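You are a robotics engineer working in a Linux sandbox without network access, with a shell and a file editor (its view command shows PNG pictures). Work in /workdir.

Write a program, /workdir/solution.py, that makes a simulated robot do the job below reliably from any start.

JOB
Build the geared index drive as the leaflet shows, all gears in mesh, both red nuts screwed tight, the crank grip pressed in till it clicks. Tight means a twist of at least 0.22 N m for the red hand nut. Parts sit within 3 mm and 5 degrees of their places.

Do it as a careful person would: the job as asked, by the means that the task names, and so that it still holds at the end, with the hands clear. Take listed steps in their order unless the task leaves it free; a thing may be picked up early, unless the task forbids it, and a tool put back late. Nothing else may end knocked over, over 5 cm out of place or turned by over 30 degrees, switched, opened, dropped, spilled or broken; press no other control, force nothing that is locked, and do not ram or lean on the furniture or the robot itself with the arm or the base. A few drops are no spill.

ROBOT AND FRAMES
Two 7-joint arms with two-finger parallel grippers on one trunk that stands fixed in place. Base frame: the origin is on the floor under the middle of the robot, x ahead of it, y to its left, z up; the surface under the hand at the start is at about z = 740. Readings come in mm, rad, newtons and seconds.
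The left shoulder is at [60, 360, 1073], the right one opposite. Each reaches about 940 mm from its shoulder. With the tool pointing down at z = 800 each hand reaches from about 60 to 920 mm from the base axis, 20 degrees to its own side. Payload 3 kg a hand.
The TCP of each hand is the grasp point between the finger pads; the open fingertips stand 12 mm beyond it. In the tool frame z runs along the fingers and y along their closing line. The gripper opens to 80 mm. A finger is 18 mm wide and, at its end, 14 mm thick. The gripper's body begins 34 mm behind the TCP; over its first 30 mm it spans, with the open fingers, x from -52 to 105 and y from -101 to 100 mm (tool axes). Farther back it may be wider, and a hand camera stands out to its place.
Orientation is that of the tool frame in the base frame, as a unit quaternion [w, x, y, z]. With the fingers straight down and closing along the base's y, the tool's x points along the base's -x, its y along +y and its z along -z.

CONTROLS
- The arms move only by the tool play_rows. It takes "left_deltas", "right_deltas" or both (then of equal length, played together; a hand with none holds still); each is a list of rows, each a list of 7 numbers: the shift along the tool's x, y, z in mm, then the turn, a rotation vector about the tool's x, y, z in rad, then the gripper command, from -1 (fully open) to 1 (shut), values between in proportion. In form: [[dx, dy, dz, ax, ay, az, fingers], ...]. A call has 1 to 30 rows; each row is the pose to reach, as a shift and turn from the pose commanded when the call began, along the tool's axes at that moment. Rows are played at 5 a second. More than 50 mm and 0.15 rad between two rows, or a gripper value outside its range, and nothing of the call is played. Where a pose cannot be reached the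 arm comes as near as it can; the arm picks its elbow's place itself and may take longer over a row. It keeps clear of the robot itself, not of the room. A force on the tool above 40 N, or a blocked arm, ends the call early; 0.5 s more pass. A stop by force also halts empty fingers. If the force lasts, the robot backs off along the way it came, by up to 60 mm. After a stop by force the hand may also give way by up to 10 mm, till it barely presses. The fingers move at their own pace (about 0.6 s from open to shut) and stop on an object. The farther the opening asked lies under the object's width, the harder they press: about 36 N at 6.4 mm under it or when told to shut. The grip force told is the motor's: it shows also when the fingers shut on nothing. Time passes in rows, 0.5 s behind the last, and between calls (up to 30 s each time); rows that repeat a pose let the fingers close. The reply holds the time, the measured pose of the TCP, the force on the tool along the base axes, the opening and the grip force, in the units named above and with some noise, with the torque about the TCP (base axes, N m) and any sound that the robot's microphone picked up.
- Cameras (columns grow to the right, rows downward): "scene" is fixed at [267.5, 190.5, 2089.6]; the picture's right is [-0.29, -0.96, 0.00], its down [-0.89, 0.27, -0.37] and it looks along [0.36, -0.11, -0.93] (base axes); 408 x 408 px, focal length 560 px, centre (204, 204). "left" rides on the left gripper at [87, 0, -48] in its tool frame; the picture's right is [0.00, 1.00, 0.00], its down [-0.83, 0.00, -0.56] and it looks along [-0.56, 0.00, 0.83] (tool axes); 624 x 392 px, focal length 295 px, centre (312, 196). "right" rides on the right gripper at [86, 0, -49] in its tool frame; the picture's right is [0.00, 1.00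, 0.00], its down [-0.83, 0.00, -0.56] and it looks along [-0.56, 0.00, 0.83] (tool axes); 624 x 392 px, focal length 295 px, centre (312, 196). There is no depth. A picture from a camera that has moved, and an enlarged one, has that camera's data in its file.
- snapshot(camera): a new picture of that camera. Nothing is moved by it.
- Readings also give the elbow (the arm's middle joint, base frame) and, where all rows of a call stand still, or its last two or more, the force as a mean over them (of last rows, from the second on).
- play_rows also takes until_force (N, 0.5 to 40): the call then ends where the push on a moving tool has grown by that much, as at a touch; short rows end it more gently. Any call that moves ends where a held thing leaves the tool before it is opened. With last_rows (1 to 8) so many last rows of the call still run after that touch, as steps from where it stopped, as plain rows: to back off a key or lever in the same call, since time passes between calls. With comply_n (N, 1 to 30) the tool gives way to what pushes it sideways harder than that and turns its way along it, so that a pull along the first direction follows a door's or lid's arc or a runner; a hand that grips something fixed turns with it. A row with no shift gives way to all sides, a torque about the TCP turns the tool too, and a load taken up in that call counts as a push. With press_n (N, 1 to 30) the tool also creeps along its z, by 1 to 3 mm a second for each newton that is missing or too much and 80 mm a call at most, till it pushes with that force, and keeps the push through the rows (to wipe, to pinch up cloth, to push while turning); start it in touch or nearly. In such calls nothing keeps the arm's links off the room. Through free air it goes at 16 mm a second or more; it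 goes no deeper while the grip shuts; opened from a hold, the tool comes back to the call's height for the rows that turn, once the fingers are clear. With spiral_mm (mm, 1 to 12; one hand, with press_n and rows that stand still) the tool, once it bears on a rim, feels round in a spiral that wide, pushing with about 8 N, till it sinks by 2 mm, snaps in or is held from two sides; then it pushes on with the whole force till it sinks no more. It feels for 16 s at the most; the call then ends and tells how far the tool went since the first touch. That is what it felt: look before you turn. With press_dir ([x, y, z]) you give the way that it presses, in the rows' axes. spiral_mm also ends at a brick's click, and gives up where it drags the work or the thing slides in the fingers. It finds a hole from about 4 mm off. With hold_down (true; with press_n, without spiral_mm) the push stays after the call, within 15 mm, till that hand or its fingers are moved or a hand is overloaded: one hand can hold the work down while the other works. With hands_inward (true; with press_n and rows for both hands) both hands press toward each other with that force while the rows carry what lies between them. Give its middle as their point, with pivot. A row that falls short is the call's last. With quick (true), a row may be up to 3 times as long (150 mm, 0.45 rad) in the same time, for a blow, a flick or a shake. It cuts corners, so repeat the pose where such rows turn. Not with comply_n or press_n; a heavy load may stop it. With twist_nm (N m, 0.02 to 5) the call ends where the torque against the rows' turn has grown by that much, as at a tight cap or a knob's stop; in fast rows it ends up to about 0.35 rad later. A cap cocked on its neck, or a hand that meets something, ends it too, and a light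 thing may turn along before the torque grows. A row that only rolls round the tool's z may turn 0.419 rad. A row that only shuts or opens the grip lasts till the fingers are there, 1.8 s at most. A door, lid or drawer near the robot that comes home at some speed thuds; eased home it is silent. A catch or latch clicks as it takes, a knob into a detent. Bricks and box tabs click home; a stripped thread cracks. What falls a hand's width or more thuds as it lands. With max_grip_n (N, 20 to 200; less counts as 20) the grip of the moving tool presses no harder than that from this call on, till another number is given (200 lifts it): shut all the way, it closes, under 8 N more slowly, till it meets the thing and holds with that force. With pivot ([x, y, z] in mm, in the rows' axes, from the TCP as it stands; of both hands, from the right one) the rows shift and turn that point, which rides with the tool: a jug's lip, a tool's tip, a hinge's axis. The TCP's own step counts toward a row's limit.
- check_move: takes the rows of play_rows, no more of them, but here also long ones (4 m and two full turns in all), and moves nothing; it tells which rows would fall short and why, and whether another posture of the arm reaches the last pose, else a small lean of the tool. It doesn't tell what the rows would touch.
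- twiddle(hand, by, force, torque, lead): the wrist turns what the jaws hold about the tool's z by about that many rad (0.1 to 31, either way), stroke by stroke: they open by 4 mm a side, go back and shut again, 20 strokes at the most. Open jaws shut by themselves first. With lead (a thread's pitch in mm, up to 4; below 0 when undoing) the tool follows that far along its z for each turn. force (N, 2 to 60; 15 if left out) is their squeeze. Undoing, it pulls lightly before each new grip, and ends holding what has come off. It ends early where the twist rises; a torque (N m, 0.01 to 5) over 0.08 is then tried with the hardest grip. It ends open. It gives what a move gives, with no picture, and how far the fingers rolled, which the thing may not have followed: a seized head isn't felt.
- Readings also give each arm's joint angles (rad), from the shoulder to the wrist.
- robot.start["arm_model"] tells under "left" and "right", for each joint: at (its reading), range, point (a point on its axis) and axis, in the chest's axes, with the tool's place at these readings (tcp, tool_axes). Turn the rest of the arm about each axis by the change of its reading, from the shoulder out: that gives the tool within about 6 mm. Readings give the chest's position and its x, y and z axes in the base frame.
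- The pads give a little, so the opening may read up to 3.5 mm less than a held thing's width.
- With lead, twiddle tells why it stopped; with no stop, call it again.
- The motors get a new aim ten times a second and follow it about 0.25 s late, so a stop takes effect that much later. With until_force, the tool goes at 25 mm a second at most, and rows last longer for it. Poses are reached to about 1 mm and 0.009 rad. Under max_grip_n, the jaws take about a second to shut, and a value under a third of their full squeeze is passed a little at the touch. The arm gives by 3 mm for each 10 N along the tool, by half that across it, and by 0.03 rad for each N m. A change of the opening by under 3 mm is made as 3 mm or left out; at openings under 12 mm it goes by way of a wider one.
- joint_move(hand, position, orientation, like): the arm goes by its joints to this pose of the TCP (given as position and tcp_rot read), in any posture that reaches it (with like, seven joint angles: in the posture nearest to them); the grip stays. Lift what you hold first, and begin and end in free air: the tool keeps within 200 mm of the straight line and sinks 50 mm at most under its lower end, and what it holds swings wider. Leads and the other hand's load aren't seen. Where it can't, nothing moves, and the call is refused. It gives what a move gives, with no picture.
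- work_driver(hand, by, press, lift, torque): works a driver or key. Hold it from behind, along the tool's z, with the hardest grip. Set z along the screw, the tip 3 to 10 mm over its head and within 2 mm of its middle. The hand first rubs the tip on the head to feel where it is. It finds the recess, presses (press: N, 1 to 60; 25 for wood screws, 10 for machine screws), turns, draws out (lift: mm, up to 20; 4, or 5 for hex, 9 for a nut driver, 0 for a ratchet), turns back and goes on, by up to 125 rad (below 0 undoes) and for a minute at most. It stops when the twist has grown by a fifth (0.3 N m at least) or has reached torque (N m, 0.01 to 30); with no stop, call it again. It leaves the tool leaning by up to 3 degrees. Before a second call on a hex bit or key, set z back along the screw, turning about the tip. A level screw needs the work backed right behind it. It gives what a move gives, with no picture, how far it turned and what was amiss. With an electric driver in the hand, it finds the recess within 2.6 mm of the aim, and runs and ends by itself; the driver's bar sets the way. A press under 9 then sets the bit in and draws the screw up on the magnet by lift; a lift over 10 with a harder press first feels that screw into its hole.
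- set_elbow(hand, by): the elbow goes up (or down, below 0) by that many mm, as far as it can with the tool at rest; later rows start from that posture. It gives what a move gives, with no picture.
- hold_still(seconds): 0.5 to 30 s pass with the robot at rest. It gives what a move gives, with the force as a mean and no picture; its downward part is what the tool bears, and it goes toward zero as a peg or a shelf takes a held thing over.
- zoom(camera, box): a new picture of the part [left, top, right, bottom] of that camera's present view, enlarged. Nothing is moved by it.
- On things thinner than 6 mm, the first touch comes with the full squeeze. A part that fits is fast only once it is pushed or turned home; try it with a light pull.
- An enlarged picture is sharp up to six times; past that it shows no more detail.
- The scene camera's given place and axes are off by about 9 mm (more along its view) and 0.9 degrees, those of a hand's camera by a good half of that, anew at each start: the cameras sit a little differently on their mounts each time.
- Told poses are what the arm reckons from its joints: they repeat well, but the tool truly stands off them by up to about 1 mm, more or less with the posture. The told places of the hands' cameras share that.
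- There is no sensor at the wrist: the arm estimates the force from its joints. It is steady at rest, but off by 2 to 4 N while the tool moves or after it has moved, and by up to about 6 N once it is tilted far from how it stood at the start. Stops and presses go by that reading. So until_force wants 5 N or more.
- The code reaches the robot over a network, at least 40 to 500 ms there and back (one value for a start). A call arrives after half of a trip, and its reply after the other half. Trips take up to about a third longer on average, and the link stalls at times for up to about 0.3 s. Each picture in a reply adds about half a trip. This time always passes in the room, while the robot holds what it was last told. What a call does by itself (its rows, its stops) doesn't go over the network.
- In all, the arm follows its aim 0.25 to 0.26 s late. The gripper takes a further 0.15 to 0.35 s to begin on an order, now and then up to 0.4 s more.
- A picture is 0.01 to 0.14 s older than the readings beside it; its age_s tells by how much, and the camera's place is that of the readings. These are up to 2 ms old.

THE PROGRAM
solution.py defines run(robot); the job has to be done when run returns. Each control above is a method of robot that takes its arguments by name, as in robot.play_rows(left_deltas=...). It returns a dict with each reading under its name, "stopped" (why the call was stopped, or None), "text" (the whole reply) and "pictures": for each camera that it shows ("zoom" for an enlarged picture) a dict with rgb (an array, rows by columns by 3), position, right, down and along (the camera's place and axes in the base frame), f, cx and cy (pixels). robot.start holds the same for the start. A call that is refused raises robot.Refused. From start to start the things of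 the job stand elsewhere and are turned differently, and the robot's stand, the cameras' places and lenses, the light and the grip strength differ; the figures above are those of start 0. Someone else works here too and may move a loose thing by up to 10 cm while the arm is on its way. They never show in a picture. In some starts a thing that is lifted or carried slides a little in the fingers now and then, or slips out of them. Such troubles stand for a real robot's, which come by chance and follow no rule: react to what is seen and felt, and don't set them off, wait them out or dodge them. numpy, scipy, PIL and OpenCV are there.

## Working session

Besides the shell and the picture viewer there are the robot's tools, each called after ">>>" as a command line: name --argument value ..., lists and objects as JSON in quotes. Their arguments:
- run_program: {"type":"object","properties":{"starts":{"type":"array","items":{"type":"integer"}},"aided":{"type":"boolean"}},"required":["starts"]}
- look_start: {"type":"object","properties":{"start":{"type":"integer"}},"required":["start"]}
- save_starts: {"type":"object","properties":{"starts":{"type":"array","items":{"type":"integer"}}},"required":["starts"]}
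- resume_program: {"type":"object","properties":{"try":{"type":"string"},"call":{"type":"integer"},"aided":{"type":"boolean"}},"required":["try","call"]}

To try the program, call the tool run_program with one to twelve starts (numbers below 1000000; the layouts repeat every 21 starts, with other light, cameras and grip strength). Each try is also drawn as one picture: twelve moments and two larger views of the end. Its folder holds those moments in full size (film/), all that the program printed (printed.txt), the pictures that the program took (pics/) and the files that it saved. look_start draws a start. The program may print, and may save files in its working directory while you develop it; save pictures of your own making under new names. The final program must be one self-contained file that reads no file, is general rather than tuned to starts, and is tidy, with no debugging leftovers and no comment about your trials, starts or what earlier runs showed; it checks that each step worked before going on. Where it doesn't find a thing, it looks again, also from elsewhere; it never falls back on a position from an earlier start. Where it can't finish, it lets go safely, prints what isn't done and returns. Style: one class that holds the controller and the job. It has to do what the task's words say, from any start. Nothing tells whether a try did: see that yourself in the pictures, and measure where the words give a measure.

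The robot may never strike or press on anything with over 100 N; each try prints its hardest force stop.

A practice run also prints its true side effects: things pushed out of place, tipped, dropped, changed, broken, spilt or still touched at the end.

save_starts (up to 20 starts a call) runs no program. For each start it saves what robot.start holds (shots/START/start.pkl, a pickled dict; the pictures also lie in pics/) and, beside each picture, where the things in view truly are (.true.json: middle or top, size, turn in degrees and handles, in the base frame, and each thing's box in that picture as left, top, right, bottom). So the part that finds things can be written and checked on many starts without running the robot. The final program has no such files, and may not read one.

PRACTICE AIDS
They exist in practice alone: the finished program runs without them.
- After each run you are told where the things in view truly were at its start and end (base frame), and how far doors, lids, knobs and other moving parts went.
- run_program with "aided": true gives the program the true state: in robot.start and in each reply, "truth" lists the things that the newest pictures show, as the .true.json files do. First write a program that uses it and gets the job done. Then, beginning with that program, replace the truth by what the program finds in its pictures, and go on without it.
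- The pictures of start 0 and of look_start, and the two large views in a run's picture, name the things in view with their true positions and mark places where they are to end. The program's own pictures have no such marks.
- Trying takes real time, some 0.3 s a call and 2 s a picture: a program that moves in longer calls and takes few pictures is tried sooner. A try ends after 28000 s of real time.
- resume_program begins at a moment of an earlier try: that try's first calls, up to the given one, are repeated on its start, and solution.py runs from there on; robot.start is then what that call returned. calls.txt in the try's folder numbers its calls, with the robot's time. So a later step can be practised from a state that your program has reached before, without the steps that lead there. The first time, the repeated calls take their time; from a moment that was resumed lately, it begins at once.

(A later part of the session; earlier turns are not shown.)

View /tmp/m.png

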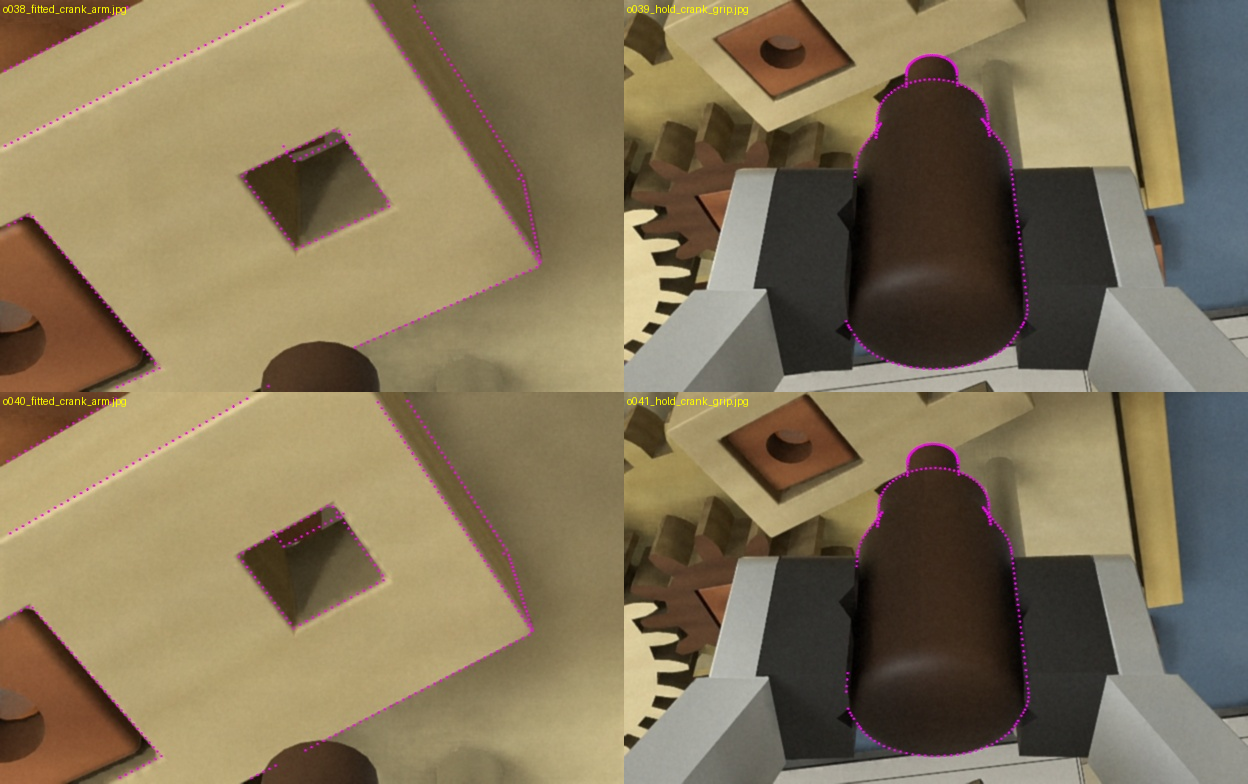

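```bash
cd /workdir && ls && wc -l vis.py parts.py stray.py job.py && cat build.py
```

```text
build.py
cal0.pkl
crk.py
debug.py
devtools.py
e1.py
e2.py
e3.py
ed.py
explore_lib.py
job.py
job_v1.py
job_v2.py
job_v3.py
job_v4.py
job_v5.py
lg.sh
lib.py
main_crank.py
main_dev.py
main_drop.py
main_flip.py
main_one.py
main_std.py
main_stress.py
mont.py
o1.txt
o2.txt
parts.py
pics
runs
shots
showlog.py
sl.sh
solution.py
start0
stray.py
stray_v1.py
stray_v2.py
t1.py
t10.py
t11.py
t12.py
t13.py
t14.py
t15.py
t16.py
t17.py
t18.py
t19.py
t2.py
t20.py
t21.py
t22.py
t23.py
t24.py
t25.py
t26.py
t27.py
t28.py
t29.py
t3.py
t30.py
t31.py
t32.py
t33.py
t34.py
t35.py
t36.py
t37.py
t38.py
t39.py
t4.py
t40.py
t41.py
t42.py
t5.py
t6.py
t7.py
t8.py
t9.py
tr.sh
tru.py
unused.py
vis.py
   290 vis.py
   243 parts.py
   157 stray.py
  1374 job.py
  2064 total
import sys,os,pickle,base64,zlib
# build.py [final] | build.py [ckpt.pkl]
final=len(sys.argv)>1 and sys.argv[1]=='final'
src=''.join(open(f).read() for f in ('vis.py','parts.py','stray.py','job.py'))
clean=''.join(l for l in src.splitlines(True) if '#DBG' not in l)
open('lib.py','w').write(src)
if final: src=clean
else:
    src+='\n\n'+open('debug.py').read()
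    if len(sys.argv)>1:
        d=pickle.load(open(sys.argv[1],'rb')); print('resume at call',d['n'])
        if 'start' not in d:
            import numpy as np
            st=pickle.load(open('shots/0/start.pkl','rb')); d['start']={**st,'pictures':{h:{**p,'rgb':np.zeros_like(p['rgb'])} for h,p in st['pictures'].items() if h!='scene'}}
        b=pickle.dumps(d)
        src+=f"\nCK = pickle.loads(zlib.decompress(base64.b64decode({base64.b64encode(zlib.compress(b))!r})))\n"
    else: src+="\nCK = None\n"
    src+=open('main_dev.py').read()
open('solution.py','w').write(src)
```

```bash
cd /workdir && sed -n 1,420p job.py
```

```text
# ---------------------------------------------------------------- the hand

SIDE = {"left": 1, "right": -1}
UP = np.array([0.0, 0, 1])
FINGERS_DOWN = np.diag([-1.0, 1, -1, 1])
FINGERTIP = 12.0
MOST_TILT = np.radians(55)
SLIDE_OPENING = 24.0
THREAD_PITCH = 1.25
NUT_TORQUE = 0.35
CRANK_TURN = np.radians(195)
VIEW_SPOTS = {"left": ((-190, 0), (50, 60), (60, 280), (-70, 290), (-190, 290)),
              "right": ((50, -280), (-70, -320), (-190, -320))}


def tool_pose(at, yaw, tilt=0.0):
    """Fingers down, leaning by tilt away from the camera's side; at yaw 0 the camera is on the robot's side."""
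    return flat(*at, yaw) @ frame(turn=(0, -tilt, 0)) @ FINGERS_DOWN


def raised(pose, by, up=UP):
    return frame(by * up) @ pose


def leans(pose):
    return lean_of(pose) > 0.005


def heading(tool):
    return np.arctan2(-tool[0, 1], tool[1, 1])


def finger_solids(opening):
    """The fingers, a little oversize, as they hide things from the camera."""
    return [prism(oblong(width, thick, (0, side * (opening / 2 + middle))), low, high)
            for side in (1, -1) for width, thick, middle, low, high in ((21, 16, 8.5, -7, 13.5), (25, 22, 18, -40, -5))]


def hand_boxes(opening):
    """The hand as boxes (middle, half size) in the tool frame; the first two are the pads, short of their tips."""
    pads = [((0, side * (opening / 2 + 7.5), 1.5), (9.5, 7.5, 7.5)) for side in (1, -1)]
    shanks = [((0, side * (opening / 2 + 17.5), -20), (11, 9.5, 14)) for side in (1, -1)]
    return np.array(pads + shanks + [((0, 0, -87), (22, 103, 53)), ((-37, 0, -64), (16, 17, 20)),
                                     ((67, 0, -74), (46, 15, 27)), ((0, 0, -180), (48, 48, 80))])


def box_gap(points, pose, boxes):
    """Least distance from world points to boxes that stand in the frame pose."""
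    local = apply(inverse(pose), points)
    local = local[np.all(np.abs(local) < np.max(np.abs(boxes[:, 0]) + boxes[:, 1], axis=0) + 40, axis=1)]
    outside = np.abs(local[:, None] - boxes[:, 0]) - boxes[:, 1]
    return np.min(norm(outside.clip(0, None)) + outside.max(-1).clip(None, 0), initial=40)


def lowest(pose, boxes):
    return np.min(apply(pose, boxes[:, 0])[:, 2] - boxes[:, 1] @ np.abs(pose[2, :3]))


def bounds(sort):
    low, high = sort.cloud.min(0), sort.cloud.max(0)
    return np.array([[(low + high) / 2, (high - low) / 2]])


def hold_pose(way, angle, tilt=0):
    """The tool in a part's frame for one way of grasping it; the more degrees of tilt, the deeper the pads' corner."""
    if abs(tilt) > 100:
        return frame((0, 0, 2 * way.middle), (np.pi, 0, 0)) @ hold_pose(way, -angle, np.copysign(180, tilt) - tilt)
    side = np.copysign(1, tilt)
    corner = tool_pose((-side * max(9 - abs(tilt) / 5, -6), 0, way.floor), 0, np.radians(tilt))
    return flat(0, 0, 0, angle - np.pi / 2) @ corner @ frame((-side * 9, 0, -FINGERTIP))


def rim_holds(sort):
    """Holds of a big gear by the tips of two teeth, with the fingers pointing toward its middle."""
    spread = (3 if sort is MIDDLE_GEAR else 2.5) * sort.pitch
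    width, depth = 2 * sort.radius * np.sin(spread) + 1.5, sort.radius * np.cos(spread + sort.pitch) + 3.5
    for angle, tilt, turn in product(spread + np.arange(0, 6.28, sort.pitch), range(36, 145, 4), (0, np.pi)):
        slant = np.cos(np.radians(tilt))
        tips = flat(0, 0, 0, angle) @ tool_pose((-depth - 9 * abs(slant), 0, 6 - 5 * slant), 0, np.radians(tilt))
        yield tips @ frame((0, 0, -FINGERTIP), (0, 0, turn)), width, tilt, 6


def holds_at(sort, pose, most_tilt):
    """The holds worth trying on a part at this pose, as (tool in the part's frame, width, tilt, weakness)."""
    tilts = [0] + [side * t for t in (12, 17, 22, 26, 30, 34, *range(38, 180, 8)) for side in (1, -1) if t <= most_tilt]
    level, holds = np.arctan2(pose[2, 0], -pose[2, 1]), []
    for rank, way in enumerate(sort.grasps):
        angles, shallows = way.angles, [0]
        if leans(pose):
            angles = np.r_[angles, [level, level + np.pi] * (len(angles) > 4)]
            angles = angles[np.abs(pose[2, :2] @ [np.cos(angles), np.sin(angles)]) < (0.2 if len(angles) > 4 else 0.45)]
            shallows = np.linspace(0, min(5, way.middle - way.floor), 3)
        holds += [(hold_pose(way, angle, tilt) @ frame((0, 0, -by)), way.width, tilt, 2 * rank + by)
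                  for angle, tilt, by in product(angles, tilts, shallows)]
    if sort.name in BIG_GEARS and lean_of(pose) > 0.3 and most_tilt > 90:
        holds += [hold for hold in rim_holds(sort) if abs((pose @ hold[0])[2, 1]) < 0.2]
    elif abs(pose[2, 2]) < 0.15 and most_tilt > 90 and sort is not BRIDGE:
        for turn, tilt, aside in product((0, np.pi), (0, 0.35, -0.35, -0.7), (0, 5, -5)):
            by_ends = tool_pose(apply(pose, sort.middle), np.arctan2(-pose[0, 2], pose[1, 2]) + turn, tilt)
            hold = inverse(pose) @ by_ends @ frame((aside, 0, -6 - 4 * abs(tilt)))
            holds.append((hold, sort.height, 90, 9 + abs(aside)))
    return [hold for hold in holds if (pose @ hold[0])[2, 2] < -np.cos(MOST_TILT)]


def set_down(sort, hold, opening):
    """How best to let go of a part held like this over the origin: the cost, its pose then and once settled."""
    def grounded(pose):
        return raised(pose, -np.min(apply(pose, sort.cloud)[:, 2]))

    if abs(hold[2, 1]) > 0.7:
        pose = grounded(FINGERS_DOWN @ inverse(hold))
        return SimpleNamespace(cost=60, pose=pose, settled=pose)
    rights, *lies = RESTING.get(sort.name, (35,))
    rests = [(lean, 0) for lean in range(0, rights + 1, 2)] + list(product(range(-12, 17, 4), lies))
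    options = []
    for (off, rest), side in product(rests, (1, -1)):
        pose, settled = (grounded(frame(turn=np.radians(side * lean) * hold[:3, 1])) for lean in (rest + off, rest))
        drop = max(0, 4 - lowest(pose @ hold, hand_boxes(opening)))
        if drop < 4 and (pose @ hold)[2, 2] < -np.cos(MOST_TILT):
            cost = abs(off) / 3 + 3 * drop + (30 + rest / 3 if rest else 100 * (sort is GRIP))
            foot = sort.cloud[apply(pose, sort.cloud)[:, 2] < 0.3].mean(0)
            pose = frame((*(apply(settled, foot) - apply(pose, foot))[:2], drop)) @ pose
            options.append(SimpleNamespace(cost=cost, pose=pose, settled=settled))
    return min(options, key=lambda option: option.cost, default=None)


def fit_held(view, sort, pose, rock=0.01):
    """Refine the pose of a part between the pads, which leave it free to slide and swivel."""
    pads = view.tool @ frame((0, 0, 6))
    hold = inverse(pads) @ pose

    def model(change, _=None):
        return pads @ frame(change[:3], change[3:]) @ hold

    spread = (2, 0.7, 2, rock, 0.06, 0.04 if sort.folds else 0.001)
    change, share = fit_edges([view], sort.solids, model, spread, (3, 2, 1, 0.6, 0.4))
    return model(change), share


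def slipped_poses(view, sort, hold):
    """Likely poses of a part that has slid, swivelled or turned in the fingers."""
    pads = frame((0, 0, 6))
    swivels = np.linspace(-1, 1, 21) * min(0.7, 14 / sort.radius)
    turns = np.linspace(-1, 1, 11) * min(0.35, 10 / sort.radius) if sort.folds else [0]
    poses = [view.tool @ pads @ frame(turn=(0, a, 0)) @ inverse(pads) @ hold @ flat(0, 0, 0, b)
             for a, b in product(swivels, turns)]
    shifts = np.array(list(product(range(-11, 12), [0], range(-5, 13)))) @ view.tool[:3, :3].T
    return likely_poses(view, sort.solids, poses, shifts, 8)


# ---------------------------------------------------------------- the job

class Builder:
    """Finds the kit with the hand cameras and builds the drive in the leaflet's order."""

    def __init__(self, robot):
        self.robot = robot
        self.state = dict(robot.start)
        self.jaw = {hand: 80.0 for hand in SIDE}
        self.mount = {hand: np.eye(4) for hand in SIDE}
        self.cameras = {hand: make_view(robot.start["pictures"][hand]) for hand in SIDE}
        self.lens = {hand: inverse(self.tool(hand)) @ self.cameras[hand].told for hand in SIDE}
        self.looks = {hand: 1 for hand in SIDE}
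        self.at_rest = True
        self.active = "left"
        self.arms = {hand: self.measure_arm(hand) for hand in SIDE}
        self.base = None
        self.bench = None
        self.leaflet = np.zeros((0, 3))
        self.felt = np.zeros((0, 3))
        self.mishaps = []
        self.board = self.new_part(BOARD)
        middle = self.new_part(MIDDLE_GEAR, MIDDLE_AXLE, 8)
        crank = self.new_part(CRANK_GEAR, CRANK_AXLE, 8, middle)
        pinion = self.new_part(PINION, MIDDLE_AXLE, 20, middle)
        arm = self.new_part(ARM, CRANK_AXLE, 36, crank)
        self.parts = [self.new_part(WHITE_SPACER, MIDDLE_AXLE, 0), self.new_part(WHITE_SPACER, CRANK_AXLE, 0),
                      self.new_part(BLUE_SPACER, INDEX_AXLE, 0), middle, crank, pinion,
                      self.new_part(INDEX_GEAR, INDEX_AXLE, 21, pinion),
                      self.new_part(PILLAR, LEFT_STUD, 0), self.new_part(PILLAR, RIGHT_STUD, 0),
                      self.new_part(BRIDGE, (3, 20, 72), 45),
                      self.new_part(NUT, LEFT_STUD, 57), self.new_part(NUT, RIGHT_STUD, 57),
                      arm, self.new_part(GRIP, CRANK_AXLE, 38, arm)]

    @staticmethod
    def new_part(sort, pin=None, level=0, mate=None):
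        """pose is in the world while loose, in the tool while in hand, and in the base's frame once fitted."""
        return SimpleNamespace(sort=sort, pin=pin, level=level, mate=mate, pose=None, last_seen=None, doubts=[],
                               hand=None, width=0, fitted=False, done=False)

    # ------------------------------------------------------------ arms

    def call(self, control, **arguments):
        reply = getattr(self.robot, control)(**arguments)
        self.state.update(reply)
        self.at_rest = control == "hold_still"
        return reply

    def tool(self, hand):
        w, x, y, z = self.state[f"{hand}_tcp_rot"]
        return frame(self.state[f"{hand}_position"], Rotation.from_quat([x, y, z, w]).as_rotvec())

    def opening(self, hand):
        return self.state[f"{hand}_gripper_width"]

    def measure_arm(self, hand):
        model = self.state["arm_model"][hand]
        shoulder, elbow, wrist = np.array(model["point"])[[0, 3, 4]]
        offset = np.array(model["tcp"]) - wrist
        along = abs(offset @ model["axis"][6])
        return SimpleNamespace(shoulder=self.state["chest position"] + shoulder @ np.array(self.state["chest axes"]),
                               span=norm(elbow - shoulder) + norm(wrist - elbow), along=along,
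                               across=np.sqrt(offset @ offset - along ** 2), roll=model["range"][6])

    def wrist(self, hand, tool):
        """Where the middle of the wrist stands at this pose, about."""
        arm, axis = self.arms[hand], tool[:3, 2]
        flange = tool[:3, 3] - arm.along * axis
        back = arm.shoulder - flange - (arm.shoulder - flange) @ axis * axis
        return flange + arm.across * back / norm(back)

    def spare_reach(self, hand, tool):
        """How far the arm is from being stretched out at this pose."""
        return self.arms[hand].span - norm(self.wrist(hand, tool) - self.arms[hand].shoulder)

    def wrist_room(self, hand, tool):
        """How far the middle of the wrist stays from the tops of the base's pins."""
        return norm(apply(self.base, PINS) - self.wrist(hand, tool)).min()

    def roll(self, hand, tool):
        """The last joint's angle at this pose, about, and the arm's bearing."""
        arm = self.arms[hand]
        line = tool[:3, 3] - arm.along * tool[:3, 2] - arm.shoulder
        bearing, middle = np.arctan2(line[1], line[0]), np.mean(arm.roll)
        return middle + wrap(SIDE[hand] * (heading(tool) - bearing) - middle), bearing

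    def reaches(self, hand, tool, spare=8):
        low, high = self.arms[hand].roll
        return (self.spare_reach(hand, tool) > spare and low + 0.2 < self.roll(hand, tool)[0] < high - 0.1
                and tool[2, 2] < -np.cos(MOST_TILT + 0.05) and self.wrist_room(hand, tool) > 78)

    def pulled_in(self, hand, tool, spare=25):
        """The pose, slid toward the shoulder as far as it takes to reach it."""
        toward = (self.arms[hand].shoulder - tool[:3, 3]) * [1, 1, 0]
        for _ in range(80):
            if self.spare_reach(hand, tool) > spare:
                break
            tool = frame(5 * toward / norm(toward)) @ tool
        return tool

    def between(self, hand, start, goal, step, pace=1.0):
        """Poses up to goal, turning the way that the wrist allows; pace above 1 turns late, below 1 early."""
        yaws = [bearing + SIDE[hand] * roll for roll, bearing in (self.roll(hand, start), self.roll(hand, goal))]
        first, last = (flat(0, 0, 0, -yaw) @ pose for yaw, pose in zip(yaws, (start, goal)))
        lean = turn_of(inverse(first) @ last)
        line = goal[:3, 3] - start[:3, 3]
        turn = np.hypot(yaws[1] - yaws[0], norm(lean)) * max(1, pace)
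        count = int(max(norm(line) * max(1, 1 / pace) / step, turn / min(0.13, step / 200))) + 1
        poses = []
        for t in np.arange(1, count + 1) / count:
            gone, turned = (t, t ** pace) if pace >= 1 else (t ** (1 / pace), t)
            pose = flat(0, 0, 0, yaws[0] + turned * (yaws[1] - yaws[0])) @ first @ frame(turn=turned * lean)
            pose[:3, 3] = start[:3, 3] + gone * line
            poses.append(pose)
        return poses

    def play(self, hand, steps, **options):
        """Play poses given in the tool's present frame; a held thing that gets away ends the step."""
        rows = [[*map(float, step[:3, 3]), *map(float, turn_of(step)), 1 - self.jaw[hand] / 40] for step in steps]
        reply = self.call("play_rows", **{f"{hand}_deltas": rows}, **options)
        part = self.held(hand)
        if part and ("left the tool" in (reply["stopped"] or "") or self.opening(hand) < 0.8 * part.width - 2):
            self.lose(part)
            self.set_jaws(hand, part.width + 6)
            raise RuntimeError(f"the {part.sort.name} slipped out of the fingers")
        return reply

    def bear(self, hand, steps, force, **options):
        """Play steps while pushing straight down with this force."""
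        return self.play(hand, steps, press_n=force, press_dir=[float(v) for v in -self.tool(hand)[2, :3]], **options)

    def follow(self, hand, poses, **options):
        """Go through world poses; returns why the arm stopped early, if it did."""
        for i in range(0, len(poses), 22):
            back = inverse(self.tool(hand))
            reply = self.play(hand, [back @ pose for pose in poses[i:i + 22]], **options)
            if reply["stopped"]:
                return reply["stopped"]
        return None

    def move(self, hand, goal, step=40, **options):
        return self.follow(hand, self.between(hand, self.tool(hand), goal, step), **options)

    def rise(self, hand, by, step=15, **options):
        return self.move(hand, raised(self.tool(hand), by), step, **options)

    def close_in(self, hand, goal, heights, up=UP, **options):
        """Sink toward goal by way of these heights, mending the place each time; the joints stick if they go back."""
        foot = frame(self.held(hand).pose[:3, 3] if self.held(hand) else (0, 0, 0))
        for height in heights:
            aim = raised(goal, height, up)
            askew = turn_of(inverse(aim) @ self.tool(hand))
            if norm(askew) < 0.009:
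                aim = aim @ foot @ frame(turn=askew) @ inverse(foot)
            if self.move(hand, aim, 5 if options else 10, **options):
                break
            self.note("  close", height, (self.tool(hand) @ foot - goal @ foot)[:3, 3], np.degrees(turn_of(self.tool(hand) @ inverse(goal))))  #DBG

    def set_jaws(self, hand, opening):
        self.jaw[hand] = float(np.clip(opening, 0, 80))
        self.play(hand, [np.eye(4)])

    def route(self, hand, goal, step, pace, bend):
        """Poses from over the hand to over goal that stay in reach and just clear what stands between, or None."""
        start, cloud = self.tool(hand), self.obstacles()
        poses = [start] + self.between(hand, start, goal, step, pace)
        shifts = -bend * np.sin(np.linspace(0, np.pi, len(poses)))
        poses = [self.pulled_in(hand, frame((x, 0, 0)) @ pose, 5) for pose, x in zip(poses, shifts)]
        if bend and min(self.inland(pose[:2, 3]) for pose in poses) < 70:
            return None
        levels = []
        for pose in poses:
            near = cloud[norm(cloud[:, :2] - pose[:2, 3]) < 270]
            floor = min(start[2, 3], goal[2, 3]) if self.held(hand) else max(pose[2, 3], self.bench_level() + 75)
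            clear = (z for z in floor + np.arange(0, 260, 8) if self.gap(hand, raised(pose, z - pose[2, 3]), near) > 12)
            levels.append(next(clear, None))
            if levels[-1] is None:
                return None
        levels = np.r_[max(levels[0], start[2, 3]), levels[1:-1], max(levels[-1], goal[2, 3])]
        levels = np.minimum(np.maximum.accumulate(levels), np.maximum.accumulate(levels[::-1])[::-1])
        return [raised(pose, z - pose[2, 3]) for pose, z in zip(poses, maximum_filter1d(levels, 3))]

    def travel(self, hand, goal):
        """Go to goal, carrying no higher than need be: round the front of the pins rather than over them."""
        step, ways, routes = 44, [(1, 0), (2.5, 0), (0.4, 0)], []
        if self.held(hand):
            step, ways = 26, ways + [(1, 60), (1, 110)] * int(norm((goal - self.tool(hand))[:2, 3]) > 150)
        for pace, bend in ways:
            if route := self.route(hand, goal, step, pace, bend):
                heights = np.array([pose[2, 3] for pose in route]) - self.bench_level()
                routes.append((heights.mean() + bend / 15 + 2 * (pace != 1), route))
                if not self.held(hand) and heights.max() < max(heights[0], heights[-1], 150) + 20:
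                    break
        if not routes:
            raise RuntimeError("no clear way for the hand")
        route = min(routes, key=lambda r: r[0])[1]
        corners = [self.tool(hand), route[0], *route, route[-1], goal]
        poses = [pose for a, b in zip(corners, corners[1:]) for pose in self.between(hand, a, b, step + 3)]
        stopped = self.follow(hand, poses)
        if stopped or norm(self.tool(hand)[:3, 3] - goal[:3, 3]) > 8:
            self.mishaps.append((hand, goal))
            raise RuntimeError(f"the {hand} hand didn't get there ({stopped})")

    def park(self, hand):
        """Take the hand to its own side, and unwind the arm there if it has twisted."""
        place = self.arms[hand].shoulder + [590, 110 * SIDE[hand], -70]
        if norm(self.tool(hand)[:3, 3] - place) > 20:
            self.travel(hand, tool_pose(place, 0))
            posture = self.state[f"{hand}_joint angles"]
            if max(abs(posture[0]), abs(posture[2])) > 1.1:
                self.call("joint_move", hand=hand, position=place.tolist(), orientation=[0, 0, 1, 0],
                          like=self.robot.start[f"{hand}_joint angles"])

    def take_turn(self, hand):
        """Get the other hand out of this one's way."""
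        self.active = hand
        self.park("left" if hand == "right" else "right")

    # ------------------------------------------------------------ what stands where

    def bench_level(self):
        return 740.0 if self.base is None else self.base[2, 3] - BASE_HEIGHT

    def inland(self, at):
        """How far a spot is from the bench top's edge."""
        return cv2.pointPolygonTest(self.bench, (float(at[0]), float(at[1])), True)

    def held(self, hand):
        return next((part for part in self.parts if part.hand == hand), None)

    def pose_of(self, part):
        if part.hand:
            return self.tool(part.hand) @ part.pose
        return self.base @ part.pose if part.fitted else part.pose

    def lose(self, part):
        """Forget where the part is; the search for it begins where it last was."""
        at = apply(self.pose_of(part), part.sort.middle)
        part.last_seen = np.r_[at[:2], min(at[2], self.bench_level() + 35)]
        part.pose, part.hand, part.fitted = None, None, False

    def standing(self, *but):
        """Sort and pose of each known thing that isn't in a hand."""
        but = [id(thing) for thing in but]
        things = [(p.sort, self.pose_of(p)) for p in self.parts + [self.board]
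                  if p.pose is not None and not p.hand and id(p) not in but]
        return things + ([] if self.base is None or id(BASE) in but else [(BASE, self.base)])

    def loose(self, but=None):
        """The parts that lie about at a known place."""
        return [p for p in self.parts if p is not but and p.pose is not None and not (p.fitted or p.hand)]

    def obstacles(self, *but):
        return np.vstack([self.leaflet, self.felt] + [apply(pose, sort.cloud) for sort, pose in self.standing(*but)])

    def hand_gap(self, tool, opening, cloud):
        boxes = hand_boxes(opening)
        return min(box_gap(cloud, tool, boxes), lowest(tool, boxes) - self.bench_level())

    def gap(self, hand, tool, cloud):
        """Room round the hand and what it carries."""
        gap, part = self.hand_gap(tool, self.opening(hand), cloud), self.held(hand)
        if part:
            pose, boxes = tool @ part.pose, bounds(part.sort)
            gap = min(gap, box_gap(cloud, pose, boxes), lowest(pose, boxes) - self.bench_level())
        return gap

    # ------------------------------------------------------------ looking
```

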